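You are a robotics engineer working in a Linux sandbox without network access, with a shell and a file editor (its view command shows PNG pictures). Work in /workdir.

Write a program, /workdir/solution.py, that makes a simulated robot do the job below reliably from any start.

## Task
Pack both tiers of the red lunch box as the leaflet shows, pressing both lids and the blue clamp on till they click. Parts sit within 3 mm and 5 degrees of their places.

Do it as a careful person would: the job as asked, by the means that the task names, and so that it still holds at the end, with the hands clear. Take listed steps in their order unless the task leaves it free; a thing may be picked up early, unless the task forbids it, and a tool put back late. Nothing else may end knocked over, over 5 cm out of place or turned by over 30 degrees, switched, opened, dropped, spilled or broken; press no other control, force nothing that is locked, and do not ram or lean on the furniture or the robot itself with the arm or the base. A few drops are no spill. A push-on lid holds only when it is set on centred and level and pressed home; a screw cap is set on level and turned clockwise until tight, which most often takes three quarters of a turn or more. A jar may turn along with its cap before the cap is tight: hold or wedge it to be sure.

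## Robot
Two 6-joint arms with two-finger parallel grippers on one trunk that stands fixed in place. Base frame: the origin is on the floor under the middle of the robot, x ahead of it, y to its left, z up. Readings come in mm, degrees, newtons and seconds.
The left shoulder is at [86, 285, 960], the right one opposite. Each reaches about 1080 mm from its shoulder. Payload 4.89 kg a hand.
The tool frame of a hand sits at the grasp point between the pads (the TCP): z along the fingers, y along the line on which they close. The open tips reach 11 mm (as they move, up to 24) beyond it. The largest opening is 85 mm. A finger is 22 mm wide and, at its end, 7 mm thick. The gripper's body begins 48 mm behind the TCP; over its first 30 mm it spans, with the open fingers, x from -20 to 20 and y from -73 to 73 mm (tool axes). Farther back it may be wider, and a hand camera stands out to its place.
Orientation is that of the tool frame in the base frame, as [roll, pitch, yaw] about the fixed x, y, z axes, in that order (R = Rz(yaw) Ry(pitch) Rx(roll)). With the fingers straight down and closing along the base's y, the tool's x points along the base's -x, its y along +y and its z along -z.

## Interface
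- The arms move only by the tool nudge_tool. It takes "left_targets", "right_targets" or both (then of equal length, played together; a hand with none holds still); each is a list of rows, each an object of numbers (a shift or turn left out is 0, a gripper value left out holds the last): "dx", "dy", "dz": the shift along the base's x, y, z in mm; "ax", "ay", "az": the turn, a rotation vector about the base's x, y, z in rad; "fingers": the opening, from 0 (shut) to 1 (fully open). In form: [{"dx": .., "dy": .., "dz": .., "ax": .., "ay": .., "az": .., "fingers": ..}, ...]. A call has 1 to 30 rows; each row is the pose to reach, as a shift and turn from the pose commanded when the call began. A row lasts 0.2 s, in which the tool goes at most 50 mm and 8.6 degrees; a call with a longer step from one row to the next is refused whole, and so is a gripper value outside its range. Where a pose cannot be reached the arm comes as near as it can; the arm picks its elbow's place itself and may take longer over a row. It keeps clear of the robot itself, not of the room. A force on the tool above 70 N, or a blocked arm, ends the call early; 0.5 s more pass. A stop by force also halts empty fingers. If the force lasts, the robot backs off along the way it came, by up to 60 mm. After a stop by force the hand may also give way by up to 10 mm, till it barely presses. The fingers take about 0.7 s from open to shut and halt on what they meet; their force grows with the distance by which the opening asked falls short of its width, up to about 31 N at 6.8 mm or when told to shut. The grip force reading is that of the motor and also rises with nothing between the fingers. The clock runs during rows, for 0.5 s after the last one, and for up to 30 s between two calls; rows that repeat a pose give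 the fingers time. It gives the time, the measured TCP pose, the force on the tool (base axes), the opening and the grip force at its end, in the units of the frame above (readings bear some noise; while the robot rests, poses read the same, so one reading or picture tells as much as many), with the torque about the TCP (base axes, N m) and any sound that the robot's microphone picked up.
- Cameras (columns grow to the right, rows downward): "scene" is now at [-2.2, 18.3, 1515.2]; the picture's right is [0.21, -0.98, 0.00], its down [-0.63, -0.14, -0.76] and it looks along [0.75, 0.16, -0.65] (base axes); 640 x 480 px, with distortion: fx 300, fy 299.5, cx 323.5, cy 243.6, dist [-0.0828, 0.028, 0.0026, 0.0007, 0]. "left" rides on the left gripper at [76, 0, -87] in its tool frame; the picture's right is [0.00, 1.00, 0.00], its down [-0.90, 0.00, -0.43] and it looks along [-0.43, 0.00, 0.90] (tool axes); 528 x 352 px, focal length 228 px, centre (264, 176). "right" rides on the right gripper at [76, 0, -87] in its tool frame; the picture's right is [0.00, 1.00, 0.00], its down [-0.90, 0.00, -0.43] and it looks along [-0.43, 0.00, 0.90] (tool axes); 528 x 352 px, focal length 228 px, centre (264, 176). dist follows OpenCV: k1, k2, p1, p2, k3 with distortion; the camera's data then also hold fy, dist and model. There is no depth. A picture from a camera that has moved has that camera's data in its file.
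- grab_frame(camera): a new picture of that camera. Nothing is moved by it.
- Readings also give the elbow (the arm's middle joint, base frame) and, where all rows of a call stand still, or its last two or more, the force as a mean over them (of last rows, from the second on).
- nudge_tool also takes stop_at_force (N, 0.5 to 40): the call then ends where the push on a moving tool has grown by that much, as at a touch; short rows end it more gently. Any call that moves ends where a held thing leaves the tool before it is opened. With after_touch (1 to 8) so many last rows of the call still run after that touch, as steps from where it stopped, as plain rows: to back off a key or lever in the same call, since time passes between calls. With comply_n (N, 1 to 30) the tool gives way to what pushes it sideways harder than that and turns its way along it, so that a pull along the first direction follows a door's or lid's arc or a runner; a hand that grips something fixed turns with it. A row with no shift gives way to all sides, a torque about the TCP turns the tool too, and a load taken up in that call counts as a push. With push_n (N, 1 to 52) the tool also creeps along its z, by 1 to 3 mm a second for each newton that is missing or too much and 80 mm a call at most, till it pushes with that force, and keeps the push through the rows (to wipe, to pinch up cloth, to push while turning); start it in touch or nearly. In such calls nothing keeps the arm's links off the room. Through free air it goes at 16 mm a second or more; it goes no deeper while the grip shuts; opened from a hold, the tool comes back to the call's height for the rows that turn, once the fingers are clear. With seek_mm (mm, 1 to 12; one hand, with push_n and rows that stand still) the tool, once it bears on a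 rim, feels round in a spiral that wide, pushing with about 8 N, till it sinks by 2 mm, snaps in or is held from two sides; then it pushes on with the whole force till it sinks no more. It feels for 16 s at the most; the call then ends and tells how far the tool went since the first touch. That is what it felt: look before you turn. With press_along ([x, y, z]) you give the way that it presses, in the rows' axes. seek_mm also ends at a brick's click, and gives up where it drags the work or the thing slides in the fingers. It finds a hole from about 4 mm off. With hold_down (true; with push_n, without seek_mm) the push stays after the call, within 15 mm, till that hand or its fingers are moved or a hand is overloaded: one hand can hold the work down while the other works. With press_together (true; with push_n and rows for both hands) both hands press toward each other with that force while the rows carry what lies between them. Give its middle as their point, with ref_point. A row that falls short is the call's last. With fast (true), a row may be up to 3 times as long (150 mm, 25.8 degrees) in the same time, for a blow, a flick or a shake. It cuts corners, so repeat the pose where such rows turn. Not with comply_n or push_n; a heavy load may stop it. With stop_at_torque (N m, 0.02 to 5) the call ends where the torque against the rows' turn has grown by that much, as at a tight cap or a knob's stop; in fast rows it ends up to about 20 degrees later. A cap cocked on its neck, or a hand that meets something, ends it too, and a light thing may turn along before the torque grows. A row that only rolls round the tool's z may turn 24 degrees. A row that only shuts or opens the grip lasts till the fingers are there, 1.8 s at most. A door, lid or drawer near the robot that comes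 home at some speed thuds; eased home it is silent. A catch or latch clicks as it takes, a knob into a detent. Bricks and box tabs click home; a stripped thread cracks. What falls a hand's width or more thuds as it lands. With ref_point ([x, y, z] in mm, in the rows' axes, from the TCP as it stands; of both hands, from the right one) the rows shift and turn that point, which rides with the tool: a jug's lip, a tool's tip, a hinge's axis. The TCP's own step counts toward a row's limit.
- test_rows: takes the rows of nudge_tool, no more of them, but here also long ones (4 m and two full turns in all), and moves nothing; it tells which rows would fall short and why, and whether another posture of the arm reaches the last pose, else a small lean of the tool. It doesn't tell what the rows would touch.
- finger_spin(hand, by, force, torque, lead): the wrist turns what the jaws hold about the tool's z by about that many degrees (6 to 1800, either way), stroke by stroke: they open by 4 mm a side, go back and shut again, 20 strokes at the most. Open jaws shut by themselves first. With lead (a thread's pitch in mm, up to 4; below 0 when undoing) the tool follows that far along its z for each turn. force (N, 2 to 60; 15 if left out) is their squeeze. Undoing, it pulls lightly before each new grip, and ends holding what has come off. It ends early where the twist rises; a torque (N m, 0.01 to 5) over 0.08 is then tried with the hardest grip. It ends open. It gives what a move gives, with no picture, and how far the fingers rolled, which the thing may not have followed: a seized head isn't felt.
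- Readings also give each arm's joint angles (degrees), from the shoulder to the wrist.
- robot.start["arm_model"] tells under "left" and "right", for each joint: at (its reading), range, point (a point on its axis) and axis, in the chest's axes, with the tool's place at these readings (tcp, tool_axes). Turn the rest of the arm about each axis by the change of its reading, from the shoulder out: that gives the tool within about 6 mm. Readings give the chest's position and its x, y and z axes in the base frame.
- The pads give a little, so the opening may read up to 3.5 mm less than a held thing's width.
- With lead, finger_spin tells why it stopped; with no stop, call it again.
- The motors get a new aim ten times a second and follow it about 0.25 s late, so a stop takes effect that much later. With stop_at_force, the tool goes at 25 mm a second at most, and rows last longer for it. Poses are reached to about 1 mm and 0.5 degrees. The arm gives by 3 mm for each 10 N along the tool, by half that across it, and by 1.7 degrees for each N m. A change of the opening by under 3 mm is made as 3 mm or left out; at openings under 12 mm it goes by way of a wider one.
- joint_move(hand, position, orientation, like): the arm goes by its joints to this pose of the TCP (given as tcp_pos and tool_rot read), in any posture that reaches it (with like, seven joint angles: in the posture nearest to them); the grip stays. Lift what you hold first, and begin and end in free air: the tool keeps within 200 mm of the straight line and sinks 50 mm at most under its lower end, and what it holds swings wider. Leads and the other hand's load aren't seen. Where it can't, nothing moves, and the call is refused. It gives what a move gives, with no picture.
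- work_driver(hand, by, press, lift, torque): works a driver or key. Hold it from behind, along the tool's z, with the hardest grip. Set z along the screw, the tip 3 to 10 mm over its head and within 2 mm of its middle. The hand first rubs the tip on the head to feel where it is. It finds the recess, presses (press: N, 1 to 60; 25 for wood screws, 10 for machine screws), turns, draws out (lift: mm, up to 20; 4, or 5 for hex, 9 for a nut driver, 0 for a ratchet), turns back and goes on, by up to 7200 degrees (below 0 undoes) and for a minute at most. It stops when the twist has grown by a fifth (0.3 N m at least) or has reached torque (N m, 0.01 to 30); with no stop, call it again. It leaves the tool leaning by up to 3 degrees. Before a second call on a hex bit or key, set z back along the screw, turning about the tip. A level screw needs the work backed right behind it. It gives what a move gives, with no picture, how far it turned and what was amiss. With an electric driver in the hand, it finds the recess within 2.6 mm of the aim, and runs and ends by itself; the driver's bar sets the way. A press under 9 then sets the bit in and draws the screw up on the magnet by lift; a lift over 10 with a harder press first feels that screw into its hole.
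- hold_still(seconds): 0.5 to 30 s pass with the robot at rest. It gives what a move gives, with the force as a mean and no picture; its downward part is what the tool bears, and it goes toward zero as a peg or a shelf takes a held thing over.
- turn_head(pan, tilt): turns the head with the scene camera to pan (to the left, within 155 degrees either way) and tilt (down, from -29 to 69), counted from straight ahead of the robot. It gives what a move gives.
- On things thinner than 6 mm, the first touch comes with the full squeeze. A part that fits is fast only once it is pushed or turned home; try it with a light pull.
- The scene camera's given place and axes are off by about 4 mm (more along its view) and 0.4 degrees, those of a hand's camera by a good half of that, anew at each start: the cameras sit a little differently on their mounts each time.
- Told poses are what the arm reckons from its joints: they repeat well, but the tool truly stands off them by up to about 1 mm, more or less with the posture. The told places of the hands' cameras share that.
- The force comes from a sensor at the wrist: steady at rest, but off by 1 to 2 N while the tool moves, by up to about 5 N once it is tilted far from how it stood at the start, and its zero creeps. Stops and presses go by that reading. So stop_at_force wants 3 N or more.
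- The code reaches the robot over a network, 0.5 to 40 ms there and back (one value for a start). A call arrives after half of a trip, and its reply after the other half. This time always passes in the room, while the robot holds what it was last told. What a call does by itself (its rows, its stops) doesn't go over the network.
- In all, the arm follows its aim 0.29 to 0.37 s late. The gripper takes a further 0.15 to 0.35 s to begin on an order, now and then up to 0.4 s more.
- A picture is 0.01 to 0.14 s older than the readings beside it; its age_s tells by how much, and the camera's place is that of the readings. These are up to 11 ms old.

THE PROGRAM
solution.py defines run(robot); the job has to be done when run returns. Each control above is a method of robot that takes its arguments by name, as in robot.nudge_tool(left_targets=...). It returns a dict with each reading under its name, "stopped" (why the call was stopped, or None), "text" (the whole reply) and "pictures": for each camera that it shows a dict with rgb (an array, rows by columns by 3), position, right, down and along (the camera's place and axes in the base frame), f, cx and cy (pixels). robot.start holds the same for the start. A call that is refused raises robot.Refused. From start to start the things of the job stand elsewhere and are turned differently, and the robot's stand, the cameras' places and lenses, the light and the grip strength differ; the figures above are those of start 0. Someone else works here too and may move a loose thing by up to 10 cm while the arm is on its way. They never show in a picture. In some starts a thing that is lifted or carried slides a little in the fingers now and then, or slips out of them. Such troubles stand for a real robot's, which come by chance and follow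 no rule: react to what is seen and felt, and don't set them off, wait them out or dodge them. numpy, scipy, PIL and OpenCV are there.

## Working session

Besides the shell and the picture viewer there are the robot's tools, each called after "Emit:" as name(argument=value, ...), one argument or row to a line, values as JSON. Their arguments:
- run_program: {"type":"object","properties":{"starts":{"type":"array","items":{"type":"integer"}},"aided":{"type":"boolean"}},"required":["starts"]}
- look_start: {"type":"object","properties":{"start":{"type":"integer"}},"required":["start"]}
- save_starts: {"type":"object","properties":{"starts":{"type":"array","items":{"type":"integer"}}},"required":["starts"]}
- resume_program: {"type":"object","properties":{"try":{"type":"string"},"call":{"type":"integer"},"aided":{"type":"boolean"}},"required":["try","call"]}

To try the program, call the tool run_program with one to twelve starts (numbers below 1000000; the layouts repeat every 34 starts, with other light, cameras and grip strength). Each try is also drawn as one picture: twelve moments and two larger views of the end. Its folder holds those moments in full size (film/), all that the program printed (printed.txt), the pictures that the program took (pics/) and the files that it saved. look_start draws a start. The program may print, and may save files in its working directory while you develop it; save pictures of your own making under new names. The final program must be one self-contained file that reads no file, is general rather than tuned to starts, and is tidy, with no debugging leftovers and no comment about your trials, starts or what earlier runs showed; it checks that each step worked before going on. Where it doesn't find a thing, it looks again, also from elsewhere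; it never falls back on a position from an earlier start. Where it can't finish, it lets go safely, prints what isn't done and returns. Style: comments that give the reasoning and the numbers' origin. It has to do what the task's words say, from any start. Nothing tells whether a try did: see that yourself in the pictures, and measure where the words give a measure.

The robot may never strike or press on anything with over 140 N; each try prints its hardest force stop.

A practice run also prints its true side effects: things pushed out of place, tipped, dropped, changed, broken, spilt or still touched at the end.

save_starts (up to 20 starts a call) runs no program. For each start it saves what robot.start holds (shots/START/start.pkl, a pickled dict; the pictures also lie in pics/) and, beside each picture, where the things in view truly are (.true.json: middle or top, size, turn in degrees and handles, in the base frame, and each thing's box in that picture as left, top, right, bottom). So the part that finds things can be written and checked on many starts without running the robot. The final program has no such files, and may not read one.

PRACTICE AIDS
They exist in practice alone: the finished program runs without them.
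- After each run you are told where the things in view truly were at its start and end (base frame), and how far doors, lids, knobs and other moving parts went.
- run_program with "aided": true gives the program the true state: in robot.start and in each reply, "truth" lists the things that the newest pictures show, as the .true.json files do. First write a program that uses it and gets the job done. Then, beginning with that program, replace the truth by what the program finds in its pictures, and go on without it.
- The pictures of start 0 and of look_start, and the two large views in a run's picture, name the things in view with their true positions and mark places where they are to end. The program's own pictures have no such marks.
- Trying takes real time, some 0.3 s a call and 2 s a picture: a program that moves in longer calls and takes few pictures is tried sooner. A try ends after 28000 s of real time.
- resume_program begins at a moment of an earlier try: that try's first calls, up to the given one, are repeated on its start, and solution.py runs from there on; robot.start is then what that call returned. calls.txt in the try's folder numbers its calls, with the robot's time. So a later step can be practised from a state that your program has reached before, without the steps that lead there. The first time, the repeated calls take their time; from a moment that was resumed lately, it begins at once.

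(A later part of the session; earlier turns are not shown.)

```bash
cd /workdir; cat src/e_arm.py
```

```text
# ---------------------------------------------------------------------- arms

FULL_STRETCH = 808      # upper arm and forearm are 425 and 392 long; the elbow stays a little bent
ROOMY = 18              # clearance that is enough for travelling
OPEN = 85


def posture(sign, tools):
    """For tool poses: the arm's stretch, its last joint's angle, and points along its
    wrist and forearm.  The lengths are those of the robot's arm model."""
    shoulder = np.array([60, 420 * sign, 960])
    fingers, thumb = tools[..., :3, 2], tools[..., :3, 0]
    wrist = tools[..., :3, 3] - 242 * fingers - shoulder
    radius = np.maximum(np.hypot(wrist[..., 0], wrist[..., 1]), 135)
    swing = np.arctan2(wrist[..., 1], wrist[..., 0]) + sign * np.arcsin(134 / radius)
    aside = np.stack([-np.sin(swing), np.cos(swing), 0 * swing], -1)
    link = unit(np.cross(fingers, aside))
    joint = wrist - 100 * link
    forearm = joint + 134 * sign * aside
    roll = np.degrees(np.arctan2((thumb * np.cross(link, fingers)).sum(-1), -(thumb * link).sum(-1)))
    links = np.stack([joint, (joint + forearm) / 2] + [forearm * share for share in (1, 0.87, 0.74)], -2)
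    return np.linalg.norm(forearm, axis=-1), roll, links + shoulder


def blend(a, b, step=40, winding=0):
    """Poses from a to b, each at most a step and 7.5 degrees after the last.  The turn
    is split into a lean and a turn about the vertical, so what is level at both
    ends stays level on the way."""
    lean = turn_vector(turn_onto(b[2, :3], a[2, :3]))
    yaw = heading(b[:3, :3] @ (a[:3, :3] @ turn(lean))[0]) + winding
    shift = b[:3, 3] - a[:3, 3]
    count = int(max(length(shift) / step, (abs(yaw) + length(lean)) / 7.5)) + 1
    return [pose(a[:3, 3] + t * shift, turn(Z * yaw * t) @ a[:3, :3] @ turn(lean * t))
            for t in np.arange(1, count + 1) / count]


def block_gap(points, blocks, gap):
    """The least distance from the points to the blocks, if it is under the given gap."""
    for x0, x1, y0, y1, z0, z1 in blocks:
        x, y, z = points[:, (points[2] > z0 - gap) & (points[2] < z1 + gap)]
        apart = np.maximum.reduce([x0 - x, x - x1, y0 - y, y - y1, z0 - z, z - z1])
        gap = min(gap, apart.min(initial=gap))
    return float(gap)


@functools.lru_cache(maxsize=256)
def hand_corners(opening):
    return np.vstack([block((x0, x1), (-y1, y1), (z0, z1)) for x0, x1, _, y1, z0, z1 in hand_blocks(opening)])


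def hand_gap(tool, opening, points, gap=ROOMY):
    local = moved(inverse(tool).astype(np.float32), points).T
    local[1] = np.abs(local[1])
    return block_gap(local[:, (np.abs(local[0]) < 94 + gap) & (local[1] < 85 + gap)], hand_blocks(opening), gap)


class Space:
    """The room that the table and some things leave for an arm.  Where a part is taken
    or set down, the floor is what it rests on and the rim what it has to be lifted over."""

    def __init__(self, table, things, floor=TABLE, rim=TABLE):
        self.table, self.rim = table, rim
        self.middles = np.array([thing.middle for thing in things]).reshape(-1, 3)
        self.radii = np.array([thing.shape.radius for thing in things])
        self.clouds = []
        for thing in things:
            cloud, up = thing.cloud(), thing.shape.skin[:, 3:] @ thing.pose[2, :3]
            cloud = cloud[(up > -0.9) & (cloud[:, 2] > floor + 1) & ((up < 0.9) | (thing is not table.board))]
            self.clouds.append(cloud[np.argsort(cloud[:, 2])].astype(np.float32))

    def lift(self, bottom):
        """How far a part with its bottom at this height goes straight up to be free."""
        return np.maximum(self.rim + 12 - bottom, 25)

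    def points(self, around, radius):
        """The things' surface points near these places and not far below them."""
        apart = np.linalg.norm(self.middles[:, None] - around, axis=2).min(1) - self.radii
        lowest = around[:, 2].min() - radius
        return np.vstack([np.empty((0, 3), np.float32)]
                         + [cloud[np.searchsorted(cloud[:, 2], lowest):]
                            for cloud, near in zip(self.clouds, apart < radius + 60) if near])

    def headroom(self, points):
        return float((points[:, 2] - self.table.ground(points)).min())

    def gap(self, arm, tool, opening, enough=ROOMY):
        """The clearance of the hand and the arm from the things, up to what is enough."""
        corners = moved(tool, hand_corners(opening))
        links = posture(arm.sign, tool)[2]
        thick = 62      # the wrist's housings reach this far from their axes
        gap = min(enough, self.headroom(links) - thick) if self.headroom(corners) > -0.5 else -9
        if gap > 0:
            near = self.points(links, thick + gap)
            gap = min([gap] + [np.linalg.norm(near - link, axis=1).min(initial=1e3) - thick for link in links])
        return hand_gap(tool, opening, self.points(corners, gap), gap) if gap > 0 else gap

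    def shaft(self, arm, tool, opening, enough=12):
        """The clearance at a pose and on the way straight up from it."""
        for height in (0, 14, 30):
            enough = self.gap(arm, shifted(tool, Z * height), opening, enough) if enough > 0 else enough
        return enough

    def widest(self, arm, tool, width):
        """The opening that leaves the fingers as much room outside as toward the part."""
        return max((width + 2 * play for play in (1.5, 2, 3, 4, 5, 6.5, 8)), key=lambda opening: min(
            (opening - width) / 2, self.shaft(arm, tool, opening) + (opening - width) / 8))

    def load_gap(self, shape, place, enough=ROOMY):
        """The clearance of a part's bounding block."""
        corners = moved(place, shape.corners)
        local = moved(inverse(place), self.points(corners, enough)).T
        return block_gap(local, [np.c_[-shape.half, shape.half].ravel()], min(enough, self.headroom(corners)))


class Arm:
    """One arm with its gripper and camera, and the part that it holds."""

    def __init__(self, robot, side, table):
        self.robot, self.side, self.table = robot, side, table
        self.sign = 1 if side == 'left' else -1
        self.load = self.hold = self.grip = None    # the held part, its pose in the tool frame, the grip
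        self.clicks = 0
        self.bias = 0.0                             # added to its heights; found by touching the table
        self.read(robot.start)
        self.aim = self.tool
        self.camera = Camera(robot.start['pictures'][side], self.tool)
        self.parking = pose((450, 560 * self.sign, 1050), turn(Y * 180))

    def read(self, reply):
        def value(name):
            return np.array(reply[f'{self.side}_{name}'], float)

        self.tool = pose(value('tcp_pos') + Z * self.bias,
                         Rotation.from_euler('xyz', value('tool_rot'), degrees=True).as_matrix())
        self.force, self.torque, self.opening = value('contact_force'), value('ft_torque'), float(value('width'))
        self.clicks += any(sound in str(reply.get('heard')) for sound in ('snap', 'click'))
        if self.load:
            self.load.pose = self.tool @ self.hold

    def space(self):
        return Space(self.table, self.table.without(self.load))

    def strain(self, tools):
        """A cost for leaning and for nearing the arm's limits; infinite beyond them."""
        stretch, roll, _ = posture(self.sign, tools)
        lean = np.degrees(np.arccos(np.clip(-tools[..., 2, 2], -1, 1)))
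        cost = (lean / 20) ** 2 + np.maximum(stretch - 780, 0) / 20 + np.maximum(np.abs(roll) - 120, 0) / 40
        return np.where((stretch < FULL_STRETCH) & (np.abs(roll) < 165) & (lean < 63), cost, np.inf)

    # ---- moving

    def play(self, poses, opening=None, pressing=False, **options):
        """Goes through the poses and comes to rest; returns whether a force stopped it.
        Unless the tool is pressing, the next move counts from where it is measured."""
        for first in range(0, len(poses), 20):      # 20 rows stay under half a turn
            rows = []
            for target in poses[first:first + 20]:
                values = np.r_[target[:3, 3] - self.aim[:3, 3],
                               np.radians(turn_vector(target[:3, :3] @ self.aim[:3, :3].T))]
                rows.append(dict(zip(('dx', 'dy', 'dz', 'ax', 'ay', 'az'), values.tolist())))
                if opening is not None:
                    rows[-1]['fingers'] = float(np.clip((opening - 0.4) / OPEN, 0, 1))
            reply = self.robot.nudge_tool(**{f'{self.side}_targets': rows + rows[-1:]}, **options)
            self.read(reply)
            stopped = reply['stopped'] or ''
            self.aim = target if pressing and not stopped else self.tool
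            if 'force' in stopped and 'stop_at_force' in options:
                return True
            if stopped and opening is None:
                raise Mishap(f'the {self.side} arm was {stopped}')
        if not pressing and length(self.tool[:3, 3] - target[:3, 3]) > 6:
            raise Mishap(f'the {self.side} arm fell short')
        return False

    def go(self, target, step=25, **options):
        """Moves straight, so many mm in a row."""
        return self.play(blend(self.aim, target, step), **options)

    def rise(self, height):
        self.play(self.within_reach(blend(self.aim, shifted(self.aim, Z * height), 15)))

    def set_fingers(self, opening):
        if abs(opening - self.opening) > 1:
            self.play([self.aim] * 3, opening)

    def within_reach(self, poses):
        """The poses, drawn in toward the shoulder where they are too far."""
        poses = np.array(poses)
        for _ in range(4):
            stretch, _, links = posture(self.sign, poses)
            inward = unit((links[:, -1] - links[:, -2]) * (1, 1, 0))
            poses[:, :3, 3] += inward * np.maximum(stretch - FULL_STRETCH, 0)[:, None]
        return list(poses)

    def clearance(self, space, tool):
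        opening = round(self.opening)
        gap = min(space.gap(self, tool, opening), space.headroom(moved(tool, hand_corners(opening))))
        return min(gap, space.load_gap(self.load.shape, tool @ self.hold)) if self.load else gap

    def travel(self, target):
        """Goes up, across and down, as low as there is room, turning the way that
        the wrist's last joint allows."""
        space, start = self.space(), self.aim
        tight = min(self.clearance(space, start), self.clearance(space, target), 8) - 1
        for level in np.arange(min(start[2, 3], target[2, 3]), 1200, 25):
            ends = [shifted(end, Z * max(level - end[2, 3], 0)) for end in (start, target)]
            for winding in (0, -360, 360):
                across = self.within_reach(ends[:1] + blend(*ends, 40, winding))
                roll = posture(self.sign, np.array(across))[1]
                if np.abs(np.diff(roll)).max() > 90 or np.abs(roll).max() > 173:
                    continue
                up, down = (self.within_reach(blend(*pair)) for pair in ((start, ends[0]), (ends[1], target)))
                if (all(self.clearance(space, tool) >= ROOMY for tool in across)
                        and all(self.clearance(space, tool) > tight for tool in up + down)):
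                    self.play(up + across + down)
                    return
        raise Mishap(f'the {self.side} arm has no free way')

    def park(self):
        if length(self.tool[:3, 3] - self.parking[:3, 3]) > 10:
            self.travel(self.parking)

    # ---- looking

    def look(self):
        """A picture from where the hand is."""
        rgb = self.robot.grab_frame(camera=self.side)['pictures'][self.side]['rgb']
        return View(rgb, self.camera, self.tool, self.opening)

    def viewpoint(self, eye, course, slant, ray=Z):
        """The tool pose in which a ray of the camera starts at the eye, and runs with this
        heading at this angle from straight down."""
        ray = self.camera.mount[:3, :3] @ ray
        axes = turn(Z * course) @ turn(Y * (180 - slant)) @ turn_onto(ray, Z)
        return pose(eye - axes @ self.camera.mount[:3, 3], axes)

    def viewpoints(self, thing, count, distance):
        """Tool poses from which much of the thing shows, from different sides."""
        space, others = self.space(), self.table.without(thing)
        rays = unit(np.array([(0, -0.18, 1), (0, 0.1, 1)]))     # over the fingers or between them
        options = []
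        for course, slant, ray in itertools.product(range(0, 360, 30), (22, 34, 46), rays):
            sight = turn(Z * course) @ turn(Y * -slant) @ -Z
            tool = self.viewpoint(thing.middle - distance * sight, course, slant, ray)
            strain = float(self.strain(tool))
            if strain < 9 and self.clearance(space, tool) >= ROOMY:
                seen = seen_skin(thing, View(None, self.camera, tool, self.opening), others, thing.shape.sparse)[1]
                options.append((tool, sight, seen, strain, float(posture(self.sign, tool)[1])))
        chosen, roll = [], posture(self.sign, self.tool)[1]

        def worth(option):
            _, sight, seen, strain, its_roll = option
            new = seen & ~np.any([other[2] for other in chosen] + [~seen], axis=0)
            apart = min([1.0] + [angle(sight, other[1]) / 50 for other in chosen])
            return (new.sum() + seen.sum() * apart) / (1 + strain / 20 + abs(its_roll - roll) / 1500)

        while options and len(chosen) < count:
            chosen.append(options.pop(int(np.argmax([worth(option) for option in options]))))
        return [option[0] for option in sorted(chosen, key=lambda option: abs(option[4] - roll))]

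    def look_at(self, thing, count=2, farther=0):
        """Pictures of the thing from several sides, from where it fills a fifth or more of their height."""
        self.set_fingers(OPEN)
        views = []
        for extra in (0, 50, 100):
            for tool in self.viewpoints(thing, count - len(views), 150 + thing.shape.radius + farther + extra):
                self.travel(tool)
                views.append(self.look())
            if len(views) == count:
                break
        return views
```

```bash
cd /workdir; cat src/f_plan.py
```

```text
# ------------------------------------------------------------------ planning

Grip = collections.namedtuple('Grip', 'tool width ask cost')
Move = collections.namedtuple('Move', 'cost arm grip start goal')
SNUG = 3        # how much wider than a part the fingers have to open at least


def pinch(spot, axis, width, ask, depths, lean, cost=0.0, offsets=(0,)):
    """Grips that close along an axis on a spot of a part and come from up to `lean` off
    its top.  The tips go a depth past the spot, and the pads sit an offset beside it."""
    grips = []
    for sign, a, depth, offset in itertools.product((1, -1), range(-lean, min(lean + 1, 180), 10), depths, offsets):
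        fingers = turn(axis * a) @ -(Y if axis is Z else Z)
        thumb = np.cross(sign * axis, fingers)
        place = spot + fingers * (depth - tip_reach(ask or width)) + thumb * offset
        grips.append(Grip(pose(place, np.c_[thumb, sign * axis, fingers]), width, ask,
                          cost + (depths[0] - depth) / 5 + abs(offset) / 6))
    return grips


def food_pinches(shape, give, depths, cost=0.0):
    """Long food is held by its ends, where the box leaves room for the fingers, or else
    by its sides."""
    return [grip for axis, half, extra in zip((X, Y, Z), shape.half, (0, 4, 4))
            for grip in pinch(0 * Z, axis, 2 * half, 2 * half - give, depths, 180, cost + extra,
                              (0, -5, 5) if axis is X else (0, -9, 9))]


def wall_pinches():
    return [grip for side in (-1, 1)
            for spot, axis, cost in (((0, 50.5, 13), Y, 0), ((40, 50.5, 13), Y, 2), ((-40, 50.5, 13), Y, 2),
                                     ((84.5, 0, 13), X, 4))
            for grip in pinch(side * np.array(spot) * (1, 1, side), axis, 3, 0, (10,), 30, cost)]


@functools.cache
def grips_for(shape):
    """Rigid parts get the full squeeze.  Food would be crushed by that, so the fingers
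    only close by as much as makes it push back with about 2.5 N."""
    grips = {
        BOX: wall_pinches,
        TIER: wall_pinches,
        DIVIDER: lambda: pinch(9 * Z, Y, 2, 0, (10,), 40, 0, (0, -20, 20)),
        INNER_LID: lambda: pinch(-0.5 * Z, Y, 6, 0, (5, 2, -1), 30) + pinch(-0.5 * Z, X, 60, 0, (5, 2, -1), 30, 8),
        LID: lambda: [grip for x in (-42.5, 42.5) for axis, width, cost in ((Y, 26, 0), (X, 52, 6))
                      for grip in pinch((x, 0, 5.5), axis, width, 0, (4.5, 2, -1), 30, cost)],
        CLAMP: lambda: pinch(47.5 * Z, Y, 8, 0, (7.5, 5, 2), 30) + pinch(47.5 * Z, X, 50, 0, (7, 4.5, 2), 40, 6),
        ROLL: lambda: food_pinches(ROLL, 7, (10, 6, 3)),
        TOAST: lambda: food_pinches(TOAST, 2, (6.5, 3.5, 1, -2)),
        OMELETTE: lambda: food_pinches(OMELETTE, 6.5, (8, 5, 2, -1)),
        SAUSAGE: lambda: food_pinches(SAUSAGE, 2, (6, 3.5)),
        SALAD: lambda: pinch(11 * Z, Y, 45, 42, (14, 8), 70),
        STEW: lambda: pinch(11 * Z, Y, 45, 42, (14, 8), 70),
        TOMATO: lambda: pinch(0 * Z, Y, 23.8, 21, (7.5, 4), 40, 0, (0, -4, 4)),
        BROCCOLI: lambda: pinch(1 * Z, Y, 23.8, 21, (8, 4), 180, 0, (0, -4, 4)),
    }[shape]()
    own = shape.skin[:, :3].astype(np.float32)
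    return [grip for grip in grips
            if all(hand_gap(grip.tool, grip.width + play, own, 2) > 1.4 for play in (5, 16))]


def starts_for(thing):
    """The poses, each with a cost, in which the thing may be taken."""
    if thing.shape.form == 'round':
        return [(place, 0) for place in twins(thing.shape, thing.pose)]
    if thing.shape is DIVIDER:
        # Far out the hand has to lean; this light part tips to suit the pads as they close.
        top = pose(Z * (thing.shape.half[2] - 9))
        return [(thing.pose @ top @ pose(axes=turn(X * a)) @ inverse(top), abs(a)) for a in (0, -10, 10, -20, 20)]
    return [(thing.pose, 0)]


class End:
    """One end of a move by one arm: what it costs to hold a part in any of these poses."""

    def __init__(self, arm, space, shape, options, grips):
        self.arm, self.space, self.grips = arm, space, grips
        self.places, costs = map(np.array, zip(*options))
        self.tools = self.places[:, None] @ np.array([grip.tool for grip in grips])
        bottoms = (self.places[:, 2, :3] @ shape.corners.T).min(1) + self.places[:, 2, 3]
        raised = self.tools.copy()
        raised[..., 2, 3] += space.lift(bottoms)[:, None]
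        # The tips swing down as they close; they stay 1.8 mm over what the part rests on.
        tips = np.array([hand_corners(round(grip.ask or grip.width))[:16] for grip in grips])
        lowest = np.einsum('pgk,gck->pgc', self.tools[..., 2, :3], tips).min(-1) + self.tools[..., 2, 3]
        self.least = np.where(lowest > bottoms[:, None] + 1.8,
                              costs[:, None] + np.maximum(arm.strain(self.tools), arm.strain(raised)), np.inf)

    def best(self, index, limit):
        """The lowest cost with one of the grips, if it is under the limit, and the pose for it."""
        result = (np.inf, None)
        for k in np.argsort(self.least[:, index]):
            if self.least[k, index] >= min(limit, result[0]):
                break
            gap = self.space.shaft(self.arm, self.tools[k, index], self.grips[index].width + SNUG)
            cost = self.least[k, index] + (9 * np.exp(-gap / 2.5) - 0.07 if gap > 0 else np.inf)
            if cost < result[0]:
                result = (cost, self.places[k])
        return result


def best_move(arms, thing, goals, here, there):
    """The best way to take a thing to one of the goals, or None.  `here` and `there`
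    are the spaces at the two ends."""
    grips, best = grips_for(thing.shape), Move(60, None, None, None, None)
    for arm in arms:
        take = End(arm, here, thing.shape, starts_for(thing), grips)
        put = End(arm, there, thing.shape, goals, grips)
        own, put_least = np.array([grip.cost for grip in grips]), put.least.min(0)
        bounds = own + take.least.min(0) + put_least
        for index in np.argsort(bounds):
            if bounds[index] >= best.cost - 0.1:
                break
            taking, start = take.best(index, best.cost - own[index] - put_least[index])
            putting, goal = put.best(index, best.cost - own[index] - taking)
            if own[index] + taking + putting < best.cost:
                best = Move(own[index] + taking + putting, arm, grips[index], start, goal)
    return best if best.arm else None


def hand_down(points):
    """Tool poses with the fingers straight down at these points."""
    tools = np.tile(pose(axes=turn(Y * 180)), points.shape[:-1] + (1, 1))
    tools[..., :3, 3] = points
    return tools


def spare_reach(arm, points):
    """By how much the arm could stretch farther, with its fingers straight down there."""
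    return FULL_STRETCH - posture(arm.sign, hand_down(points))[0]


def free_spots(table, thing, arms, takers, keep_clear=()):
    """For each arm a few roomy spots near the thing that one of the takers reaches too."""
    room = table.room(table.without(thing, table.board) + list(keep_clear))
    points = MAP + Z * (TABLE + 60)
    merit = np.minimum(room, thing.shape.radius + 45) - np.linalg.norm(MAP[..., :2] - thing.middle[:2], axis=2) / 40
    merit += np.minimum(np.max([spare_reach(arm, points) for arm in takers], axis=0) - 40, 0)
    merit[room < length(thing.shape.half[:2]) + 5] = -np.inf
    spots = []
    for arm in arms:
        left = merit + np.minimum(spare_reach(arm, points) - 40, 0)
        for _ in range(2):
            spot = MAP[np.unravel_index(np.argmax(left), left.shape)]
            if left.max() > -30 and all(length(spot - other) > 20 for other in spots):
                spots.append(spot)
            left[np.linalg.norm(MAP - spot, axis=2) < 60] = -np.inf
    return spots


def resting_goals(table, thing, spots):
    """Poses in which the thing may be set down on the spots: upright if possible, else on
    a side.  Then its top had better face the robot, as the hand will have to come from
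    there, and another way than now, where it could not be righted."""
    goals, shape = [], thing.shape
    rolls = {'long': {0: 0, 90: 15, -90: 15, 180: 30}, 'round': {0: 0}, 'flat': {0: 0}}[shape.form]
    if shape is BROCCOLI:
        rolls = {0: 0, 60: 15, 90: 20}
    for spot, yaw, roll in itertools.product(spots, range(0, 360, 30), rolls):
        axes = turn(Z * yaw) @ turn(X * roll)
        height = table.ground(spot) - (shape.corners @ axes[2]).min()
        again = 0 < abs(roll) < 180 and angle(axes[:, 2], thing.pose[:3, 2]) < 40
        goals.append((pose(spot + Z * height, axes), rolls[roll] + 12 * max(axes[0, 2] + 0.5 * bool(roll), 0) + 8 * again))
    return goals


def nearer_box(table, arms, places):
    """The nearest free pose of the box in which the arms reach all its places, and the
    food that lies there.  A big part has to be reached by an arm that can fetch it."""
    box = table.of(BOX)[0]
    food = [thing for thing in table.things if thing.shape.form != 'flat' and not thing.packed]
    room = table.room(table.without(box, *food))
    options = np.array([pose(box.middle + shift, turn(Z * yaw) @ box.pose[:3, :3])
                        for shift in block(np.arange(-200, 41, 10), np.arange(-160, 161, 10), [0])
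                        for yaw in range(-90, 91, 15)])
    spare = np.full(len(options), np.inf)
    for place in places:
        points = options[:, :3] @ place.local[:, 3] + Z * (place.level - TABLE + 2 * place.shape.half[2] + 45)
        points[:, 2] += 60 * (place.shape is CLAMP)
        fetchers = [arm for arm in arms if place.shape.form != 'flat' or place.shape is DIVIDER
                    or any(spare_reach(arm, thing.middle) > -60 for thing in table.of(place.shape))]
        spare = np.minimum(spare, np.max([spare_reach(arm, points) for arm in fetchers or arms], axis=0))
    rim = np.einsum('pij,nj->pni', options[:, :3, :3], block(np.linspace(-86, 86, 9), np.linspace(-54, 54, 7), [0]))
    cells = np.clip(((rim + options[:, None, :3, 3] - MAP[0, 0])[..., :2] / CELL).round().astype(int), 0, np.array(room.shape) - 1)
    gaps = room[cells[..., 0], cells[..., 1]].min(1)
    local = np.einsum('pji,pnj->pni', options[:, :3, :3], np.array([thing.middle for thing in food]) - options[:, None, :3, 3])
    in_way = (np.abs(local[..., :2]) < BOX.half[:2] + np.array([thing.shape.radius + 4 for thing in food])[:, None]).all(-1)
    travel = np.linalg.norm(options[:, :3, 3] - box.middle, axis=1) + 30 * np.linalg.norm(options[:, :3, 0] - box.pose[:3, 0], axis=1)
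    cost = travel + 60 * in_way.sum(1) + 4 * np.maximum(18 - gaps, 0) + np.where(spare > 15, 0, 300 - 10 * spare) + 1e4 * (gaps < 8)
    cost[np.argmin(travel)] = 0 if spare[np.argmin(travel)] > 5 else 1e3
    best = np.argmin(cost)
    return options[best], [thing for thing, near in zip(food, in_way[best] & (travel[best] > 1)) if near]
```

```bash
cd /workdir; cat src/g_job.py
```

```text
# ------------------------------------------------------------------- the job

class Place:
    """Where the leaflet wants one part: on which base, where along and across the box
    and turned how, and how high its bottom then is over the table."""

    def __init__(self, shape, base, x, y, yaw, level):
        self.shape, self.base, self.level = shape, base, TABLE + level
        self.local = pose((x, y, 0), turn(Z * yaw))
        self.thing, self.done, self.tries = None, False, 0

    def pose(self, base):
        place = base.pose @ self.local
        return pose(np.r_[place[:2, 3], self.level + self.shape.half[2]], place[:3, :3])


def leaflet():
    """The leaflet's steps in their order.  x runs along the box toward the end with the
    ribs; the places were measured on the leaflet's drawings, with the box as the scale."""
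    return [Place(shape, base, x, y, yaw, level) for shape, base, level, yaw, spots in (
        (DIVIDER, BOX, 4, 90, [(26, 0)]),
        (ROLL, BOX, 4, 90, [(-65, 0), (-29.8, 0), (5.4, 0)]),
        (TOAST, BOX, 4, 90, [(41.7, 0), (68.6, 0)]),
        (INNER_LID, BOX, 39, 0, [(0, 0)]),
        (TIER, INNER_LID, 53, 0, [(0, 0)]),
        (SALAD, TIER, 62.5, 0, [(-58.2, 0)]),
        (STEW, TIER, 62.5, 0, [(58.2, 0)]),
        (OMELETTE, TIER, 62.5, 0, [(0, 35.4), (0, 12.4)]),
        (SAUSAGE, TIER, 62.5, 0, [(0, -11.8), (0, -35.2)]),
        (BROCCOLI, TIER, 62.5, 0, [(-55.2, 36), (55.2, 36)]),
        (TOMATO, TIER, 62.5, 0, [(-55.2, -36), (55.2, -36)]),
        (LID, TIER, 92, 0, [(0, 0)]),
        (CLAMP, LID, 9.2, 90, [(0, 0)])) for x, y in spots]


CLICKING = (INNER_LID, LID, CLAMP)
# The left camera's places (x, y), headings and slants that show its half of the table
# from three sides; the right one's are mirrored.
SURVEY = ((780, 440, 90, 25), (780, 230, 90, 25), (740, 30, 80, 25), (700, 120, 10, 30), (540, 110, 0, 30),
          (560, 450, 0, 30), (720, 430, 0, 30), (780, 560, -90, 25), (780, 300, -90, 25), (720, 80, -70, 30))


class Job:
    def __init__(self, robot):
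        self.table = Table()
        self.arms = [Arm(robot, side, self.table) for side in ('left', 'right')]
        self.active = self.arms[0]
        self.places = leaflet()
        self.surveys = 0

    def use(self, arm):
        """Only one arm at a time is over the table."""
        for other in self.arms:
            if other is not arm:
                other.park()
        self.active = arm
        return arm

    def base_of(self, place):
        return self.table.of(place.base)[0]

    # ---- looking

    def survey(self):
        """Pictures of the whole table, each time from somewhat different places."""
        shift = np.array(((0, 0, 0), (30, 60, -25), (-20, -60, -25))[self.surveys % 3])
        self.surveys += 1
        views = []
        for arm in self.arms:
            self.use(arm).set_fingers(OPEN)
            for x, y, course, slant in SURVEY:
                eye = (np.array([x, y, 1050]) + shift) * (1, arm.sign, 1)
                arm.travel(arm.within_reach([arm.viewpoint(eye, arm.sign * course, slant)])[0])
                views.append(arm.look())
        return views

    def take_stock(self):
        for arm in self.arms:
            arm.park()
        views = self.survey()
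        for arm in self.arms:
            greys = np.vstack([view.greys()[1] for view in views if view.camera is arm.camera])
            arm.camera.balance = np.median(greys / greys.mean(1, keepdims=True), 0).astype(np.float32)
        if self.table.take_stock(views):
            views += self.survey()
            self.table.find_stock(views)
        if not self.table.of(BOX):
            raise Trouble('the lunch box is not to be seen')
        self.table.face_box(views)
        for arm in self.arms[::-1]:
            self.touch_table(arm)
            for view in views:
                if view.camera is arm.camera:
                    view.tool = shifted(view.tool, Z * arm.bias)
                    view.update()
        self.table.calibrate(views)

    def touch_table(self, arm):
        """Ties the arm's heights to the table, by a touch on a free spot near the box."""
        room = self.table.room(self.table.without(self.table.board))
        merit = np.minimum(room, 60) - np.linalg.norm(MAP[..., :2] - self.table.of(BOX)[0].middle[:2], axis=2) / 20
        merit += np.minimum(spare_reach(arm, MAP + Z * (TABLE + 60)) - 20, 0)
        spot = MAP[np.unravel_index(np.argmax(merit), merit.shape)]
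        level, space = float(self.table.ground(spot)), arm.space()
        tools = [pose(spot + Z * (level + tip_reach(16)), turn(Z * yaw) @ turn(Y * 180)) for yaw in range(-90, 91, 30)]
        tool = max(tools, key=lambda tool: space.shaft(arm, tool, 16, ROOMY) - arm.strain(tool))
        self.use(arm).set_fingers(16)
        arm.travel(shifted(tool, Z * 20))
        if not arm.go(shifted(tool, Z * -10), 2, stop_at_force=4):
            raise Trouble('the table is lower than it looks')
        arm.go(shifted(arm.aim, Z * -2.5), pressing=True)
        bias = level + tip_reach(arm.opening) - arm.tool[2, 3]
        arm.rise(25)
        if abs(bias) < 3:       # the arm's reckoning is better than that, so something lay in the way
            arm.bias = bias
            arm.tool = arm.aim = shifted(arm.tool, Z * bias)

    def looker(self, thing):
        """The arm that reaches the thing best, with a preference for the one at work."""
        return self.use(max(self.arms, key=lambda arm: min(spare_reach(arm, thing.middle), 60) + 25 * (arm is self.active)))

    def inspect(self, thing):
        """Measures a thing from close by.  If it isn't where it was, looks ever farther afield."""
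        for attempt in range(4):
            arm = self.looker(thing)
            views = arm.look_at(thing, 3 if thing.shape in (ROLL, TOAST, BROCCOLI) else 2)
            self.table.notice(views, thing)
            if self.table.locate(thing, views, 15) and support(thing, views[-1:], self.table.without(thing)) > 0.2:
                return views
            print(f'The {thing.shape.name} is not where it was; looking for it.')
            if not (attempt < 2 and self.table.locate(thing, arm.look_at(thing, 3, 130), 160)):
                views = self.survey()
                self.table.notice(views, thing)
                self.table.locate(thing, views, 1e4)
        raise Trouble(f'the {thing.shape.name} is not to be found')

    # ---- handling

    def take(self, thing, move):
        arm, grip = self.use(move.arm), move.grip
        space = self.table.space(thing, thing.pose)
        tool = move.start @ grip.tool
        arm.set_fingers(space.widest(arm, tool, grip.width))
        arm.travel(arm.within_reach([tool @ pose(Z * -35)])[0])

        # A last look: someone may have moved it, and this arm's own camera knows best.
        views, before, others = [arm.look()], thing.pose, self.table.without(thing)
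        fit([thing], views, [leeway((2, 2, 0.5), (0.5, 0.5, 2))], others, (5, 3, 2, 1.5))
        if support(thing, views, others) < 0.2:
            thing.pose = before
            raise Mishap(f'the {thing.shape.name} has gone from under the hand')
        tool = thing.pose @ inverse(before) @ tool
        arm.go(tool @ pose(Z * -25))
        if arm.go(tool, 4, stop_at_force=6):
            arm.go(tool @ pose(Z * -35))
            raise Mishap(f'the fingers met something beside the {thing.shape.name}')
        arm.set_fingers(grip.ask)
        if not grip.ask and abs(arm.opening - grip.width) > 1.6:
            self.let_go(arm, grip.width + 10, 35)
            raise Mishap(f'the fingers missed the {thing.shape.name}')
        arm.load, arm.hold, arm.grip = thing, inverse(grip.tool), grip
        thing.packed = False
        arm.rise(float(space.lift(thing.corners()[:, 2].min())))

    def let_go(self, arm, opening, lift):
        arm.load = None
        arm.set_fingers(opening)
        arm.rise(lift)

    def measure_load(self, arm):
        """Finds how the part really sits in the hand, and returns a view of the rest."""
        thing, view = arm.load, arm.look()
        around, others = view.ignoring(thing), self.table.without(thing)
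        # Flat pads square up a flat part, but anything may swivel between them.
        twist = (0.3, 6, 1) if thing.shape.form == 'flat' else (0.1, 0.1, 0.1) if thing.shape is TOMATO else (2, 4, 3)
        results, before = [], thing.pose
        for sag in (0, 5, 10):
            thing.pose = shifted(before, Z * -sag)
            fit([thing], [view], [leeway((3, 0.7, 1), twist, arm.tool[:3, :3])], others, (10, 6, 4, 3, 2, 1.5))
            results.append((support(thing, [view], others) - sag / 100, thing.pose))
        thing.score, thing.pose = max(results, key=lambda result: result[0])
        if thing.score < 0.2:
            thing.pose = before
            raise Mishap(f'the {thing.shape.name} does not sit in the hand as it should')
        arm.hold = inverse(arm.tool) @ thing.pose
        return around

    @staticmethod
    def tool_for(arm, goal):
        """The tool pose that puts the load at the goal; round food may face any way."""
        if arm.load.shape.form == 'round':
            planned = goal @ arm.grip.tool
            held = planned @ arm.hold
            goal = pose(goal[:3, 3], turn_onto(held[:3, 2], goal[:3, 2]) @ held[:3, :3])
        return goal @ inverse(arm.hold)

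    def put(self, arm, goal, place=None):
        """Sets the load down at the goal, which is its place or a free spot."""
        thing = arm.load
        lift = Z * self.table.space(thing, goal).lift(moved(goal, thing.shape.corners)[:, 2].min())
        views = []
        if place and thing.shape in (INNER_LID, TIER, LID):
            # It will hide its base, so that is measured from both sides first.  The hand keeps
            # its attitude, which makes the camera's errors the same for both.
            for side in (-1, 1):
                tool = shifted(self.tool_for(arm, goal), lift + 15 * Z + side * 125 * goal[:3, 1])
                arm.travel(arm.within_reach([tool])[0])
                views.append(arm.look().ignoring(thing))
        arm.travel(shifted(self.tool_for(arm, goal), lift))
        views.append(self.measure_load(arm))
        if place:
            base = self.base_of(place)
            relative = inverse(base.pose) @ goal
            if not self.table.follow(base, views):
                raise Mishap(f'the {base.shape.name} is not where it was')
            goal = base.pose @ relative
        else:
            self.table.notice(views, thing)
        tool, space = self.tool_for(arm, goal), self.table.space(thing, goal)
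        if place and space.shaft(arm, tool, arm.grip.width + SNUG) < -1.5:
            raise Mishap(f'the {thing.shape.name} has shifted too far in the hand')
        arm.go(arm.within_reach([shifted(tool, lift)])[0])
        if place and thing.shape.form == 'flat':
            self.seat(arm, tool, place)
        else:
            arm.go(shifted(tool, Z * -0.3), 3, stop_at_force=4)
            if arm.tool[2, 3] - tool[2, 3] > 4:
                arm.rise(lift[2])
                raise Mishap(f'the {thing.shape.name} met something on its way down')
        self.let_go(arm, space.widest(arm, arm.tool, arm.grip.width), lift[2])
        thing.packed = place is not None
        if place and thing.shape in (*CLICKING, TIER):
            thing.pose = place.pose(self.base_of(place))

    def seat(self, arm, tool, place):
        """Lowers a rigid part into its place, with about half a millimetre of play."""
        clicks = arm.clicks
        for step in range(14):
            arm.go(shifted(tool, Z * -1), 1.5, stop_at_force=4)
            above = arm.tool[2, 3] - tool[2, 3]
            if above < 3:
                break
            change = self.feel(arm, above, step)
            arm.go(shifted(arm.tool, Z * 3))
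            tool = change @ tool
            arm.go(pose(np.r_[tool[:2, 3], arm.tool[2, 3]], tool[:3, :3]))
        else:
            arm.rise(30)
            raise Mishap(f'the {place.shape.name} does not go in')
        if place.shape in CLICKING:
            while arm.clicks == clicks and arm.force[2] < 38 and arm.aim[2, 3] > tool[2, 3] - 18:
                arm.go(shifted(arm.aim, Z * -2), pressing=True)
            if arm.clicks == clicks:
                arm.rise(30)
                raise Mishap(f'the {place.shape.name} does not click')
            arm.go(shifted(arm.aim, Z * (arm.tool[2, 3] - arm.aim[2, 3])))

    @staticmethod
    def feel(arm, above, step):
        """Presses lightly on whatever is in the way.  The torque tells where the part bears;
        returns the small motion that takes that spot off its obstacle."""
        force, torque, thing = arm.force, arm.torque, arm.load
        arm.go(shifted(arm.aim, Z * -2.5), pressing=True)
        force, torque = arm.force - force, (arm.torque - torque) * 1000
        if force[2] < 1:
            return np.eye(4)
        lever = np.cross(Z, torque + (thing.corners()[:, 2].min() - arm.tool[2, 3]) * -np.cross(Z, force)) / force[2]
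        x, y, _ = moved(inverse(thing.pose), arm.tool[:3, 3] + lever)
        if thing.shape is DIVIDER:      # on the box's rim, else on its ribs
            away = -np.sign(x) * X if above > 38 else (-1) ** step * (1 + step // 2) * Y
        elif thing.shape is CLAMP:      # on the lid, else on the box's lugs
            away = np.sign(x) * X if above > 40 else -np.sign(y) * Y
        else:
            near = np.abs([x, y]) / thing.shape.half[:2]
            away = -np.sign([x, y, 0]) * np.r_[near > 0.8 * near.max(), 0]
        return pose(0.6 * thing.pose[:3, :3] @ away * (1, 1, 0))

    # ---- deciding

    def takers(self, place):
        """The arms that reach the place."""
        point = place.pose(self.base_of(place))[:3, 3] + Z * 70
        return [arm for arm in self.arms if spare_reach(arm, point) > 0] or self.arms

    def direct(self, thing, start, place, ignored=()):
        goal = place.pose(self.base_of(place))
        return best_move(self.arms, Thing(thing.shape, start), [(twin, 0) for twin in twins(thing.shape, goal)],
                         self.table.space(thing, start, ignored), self.table.space(thing, goal, ignored))

    def aside(self, thing, takers, keep_clear=(), ignored=()):
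        goals = resting_goals(self.table, thing, free_spots(self.table, thing, self.arms, takers, keep_clear))
        return best_move(self.arms, thing, goals, self.table.space(thing, thing.pose, ignored),
                         Space(self.table, self.table.without(thing))) if goals else None

    def plan(self, thing, place, ignored=()):
        """The next move toward a place, and whether it gets there.  A detour by a free spot
        is worth it where it saves much leaning or squeezing."""
        direct = self.direct(thing, thing.pose, place, ignored)
        if direct and direct.cost < 11:
            return direct, True
        detour = self.aside(thing, self.takers(place), ignored=ignored)
        if detour and angle(detour.goal[:3, 2], Z) < 5:
            then = self.direct(thing, detour.goal, place, ignored)
            if not then or (direct and direct.cost < detour.cost + then.cost + 3):
                return direct, True
        return (direct, True) if direct and (not detour or direct.cost < detour.cost) else (detour, False)

    def carry(self, thing, move, place=None):
        if not move:
            raise Mishap(f'there is no way to move the {thing.shape.name}')
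        self.take(thing, move)
        self.put(move.arm, move.goal, place)

    def make_room(self, thing, place):
        """Moves away a loose neighbour that keeps the hand from the thing or its place."""
        goal = Thing(thing.shape, place.pose(self.base_of(place)))
        loose = sorted((other for other in self.table.without(thing)[2:] if not other.packed), key=lambda other: min(
            cKDTree(other.cloud()).query([thing.middle + 30 * Z, goal.middle + 60 * Z])[0]))
        for count in range(1, min(len(loose), 4) + 1):
            if self.plan(thing, place, loose[:count])[0]:
                blocker = loose[count - 1]
                self.inspect(blocker)
                self.carry(blocker, self.aside(blocker, self.arms, [Thing(LID, thing.pose), Thing(BOARD, goal.pose)]))
                return
        raise Mishap(f'the {thing.shape.name} cannot be gripped')

    def draw_box_near(self):
        """Makes the next move toward having the box within reach; returns whether it is."""
        box = self.table.of(BOX)[0]
        goal, in_way = nearer_box(self.table, self.arms, [place for place in self.places if not place.done])
        if np.allclose(goal, box.pose):
            return True
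        thing = min(in_way, key=lambda thing: thing.tilt, default=box)
        self.inspect(thing)
        if in_way:
            self.carry(thing, self.aside(thing, self.arms, [Thing(BOX, goal @ pose(shift)) for shift in block((-12, 12), (-12, 12), [0])]))
        else:
            self.carry(box, best_move(self.arms, box, [(goal, 0)], self.table.space(box, box.pose), self.table.space(box, goal)))
            box.packed = True
            self.inspect(box)
        return False

    def recover(self):
        """Empties the hand after a mishap."""
        arm = self.active
        if arm.load:
            thing = arm.load
            spots = free_spots(self.table, thing, [arm], [arm])
            end = End(arm, arm.space(), thing.shape, resting_goals(self.table, thing, spots), [arm.grip])
            goal = end.best(0, 1e3)[1]
            tool = self.tool_for(arm, goal)
            arm.travel(shifted(tool, Z * 30))
            arm.go(tool, 3, stop_at_force=4)
            self.let_go(arm, arm.grip.width + 16, 35)

    def misplaced(self, place, allowed):
        thing, goal = place.thing, place.pose(self.base_of(place))
        offset = thing.middle - goal[:3, 3]
        turned = {TOMATO: 0, SAUSAGE: mismatch(SAUSAGE, thing.pose, goal), BROCCOLI: thing.tilt / 8}.get(
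            thing.shape, max(mismatch(thing.shape, thing.pose, goal), thing.tilt))
        return length(offset[:2]) > allowed or abs(offset[2]) > 2.5 or turned > 1.7 * allowed

    def choose(self, place):
        """Of the loose parts of its kind, the one that lies best."""
        for _ in range(3):
            loose = [thing for thing in self.table.of(place.shape) if all(thing is not other.thing for other in self.places)]
            if loose:
                return min(loose, key=lambda thing: thing.tilt + length(thing.middle - self.base_of(place).middle) / 20)
            self.table.find_stock(self.survey())
        raise Trouble(f'no {place.shape.name} is to be found')

    def work_on(self, place):
        """Looks at the place's part, and makes the next move if it isn't in place."""
        thing = place.thing = place.thing or self.choose(place)
        views = self.inspect(thing)
        if thing.packed and not self.misplaced(place, min(1.7 + 0.3 * place.tries, 2.7)):
            place.done = True
            self.recheck(place, views)
            return
        place.tries += 1
        move, arrives = self.plan(thing, place)
        if not move:
            self.make_room(thing, place)
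            return
        self.carry(thing, move, place if arrives else None)
        place.done = arrives and thing.shape in (*CLICKING, TIER)

    def recheck(self, place, views):
        """The fingers may have nudged what was packed before."""
        for other in self.places:
            if other.done and other.base is place.base and other is not place:
                others = self.table.without(other.thing)
                if in_view(other.thing, views, others):
                    fit([other.thing], views, [leeway((3, 3, 0.3), (1, 1, 4))], others, (5, 3, 2, 1.5))
                    other.done = not self.misplaced(other, 2.7)

    def pack(self):
        self.take_stock()
        for _ in range(8):
            try:
                if self.draw_box_near():
                    break
            except Mishap as mishap:
                print(f'Trying again: {mishap}.')
                self.recover()
        while open_places := [place for place in self.places if not place.done]:
            place = open_places[0]
            if place.tries >= 10:
                raise Trouble(f'the {place.shape.name} does not get into its place')
            try:
                self.work_on(place)
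            except Mishap as mishap:
                print(f'Trying again: {mishap}.')
                self.recover()


def run(robot):
    job = Job(robot)
    try:
        job.pack()
        print('The lunch box is packed and closed.')
    except Trouble as trouble:
        print(f'Stopping: {trouble}. Not done:', ', '.join(place.shape.name for place in job.places if not place.done))
    for arm in job.arms:
        arm.park()
```

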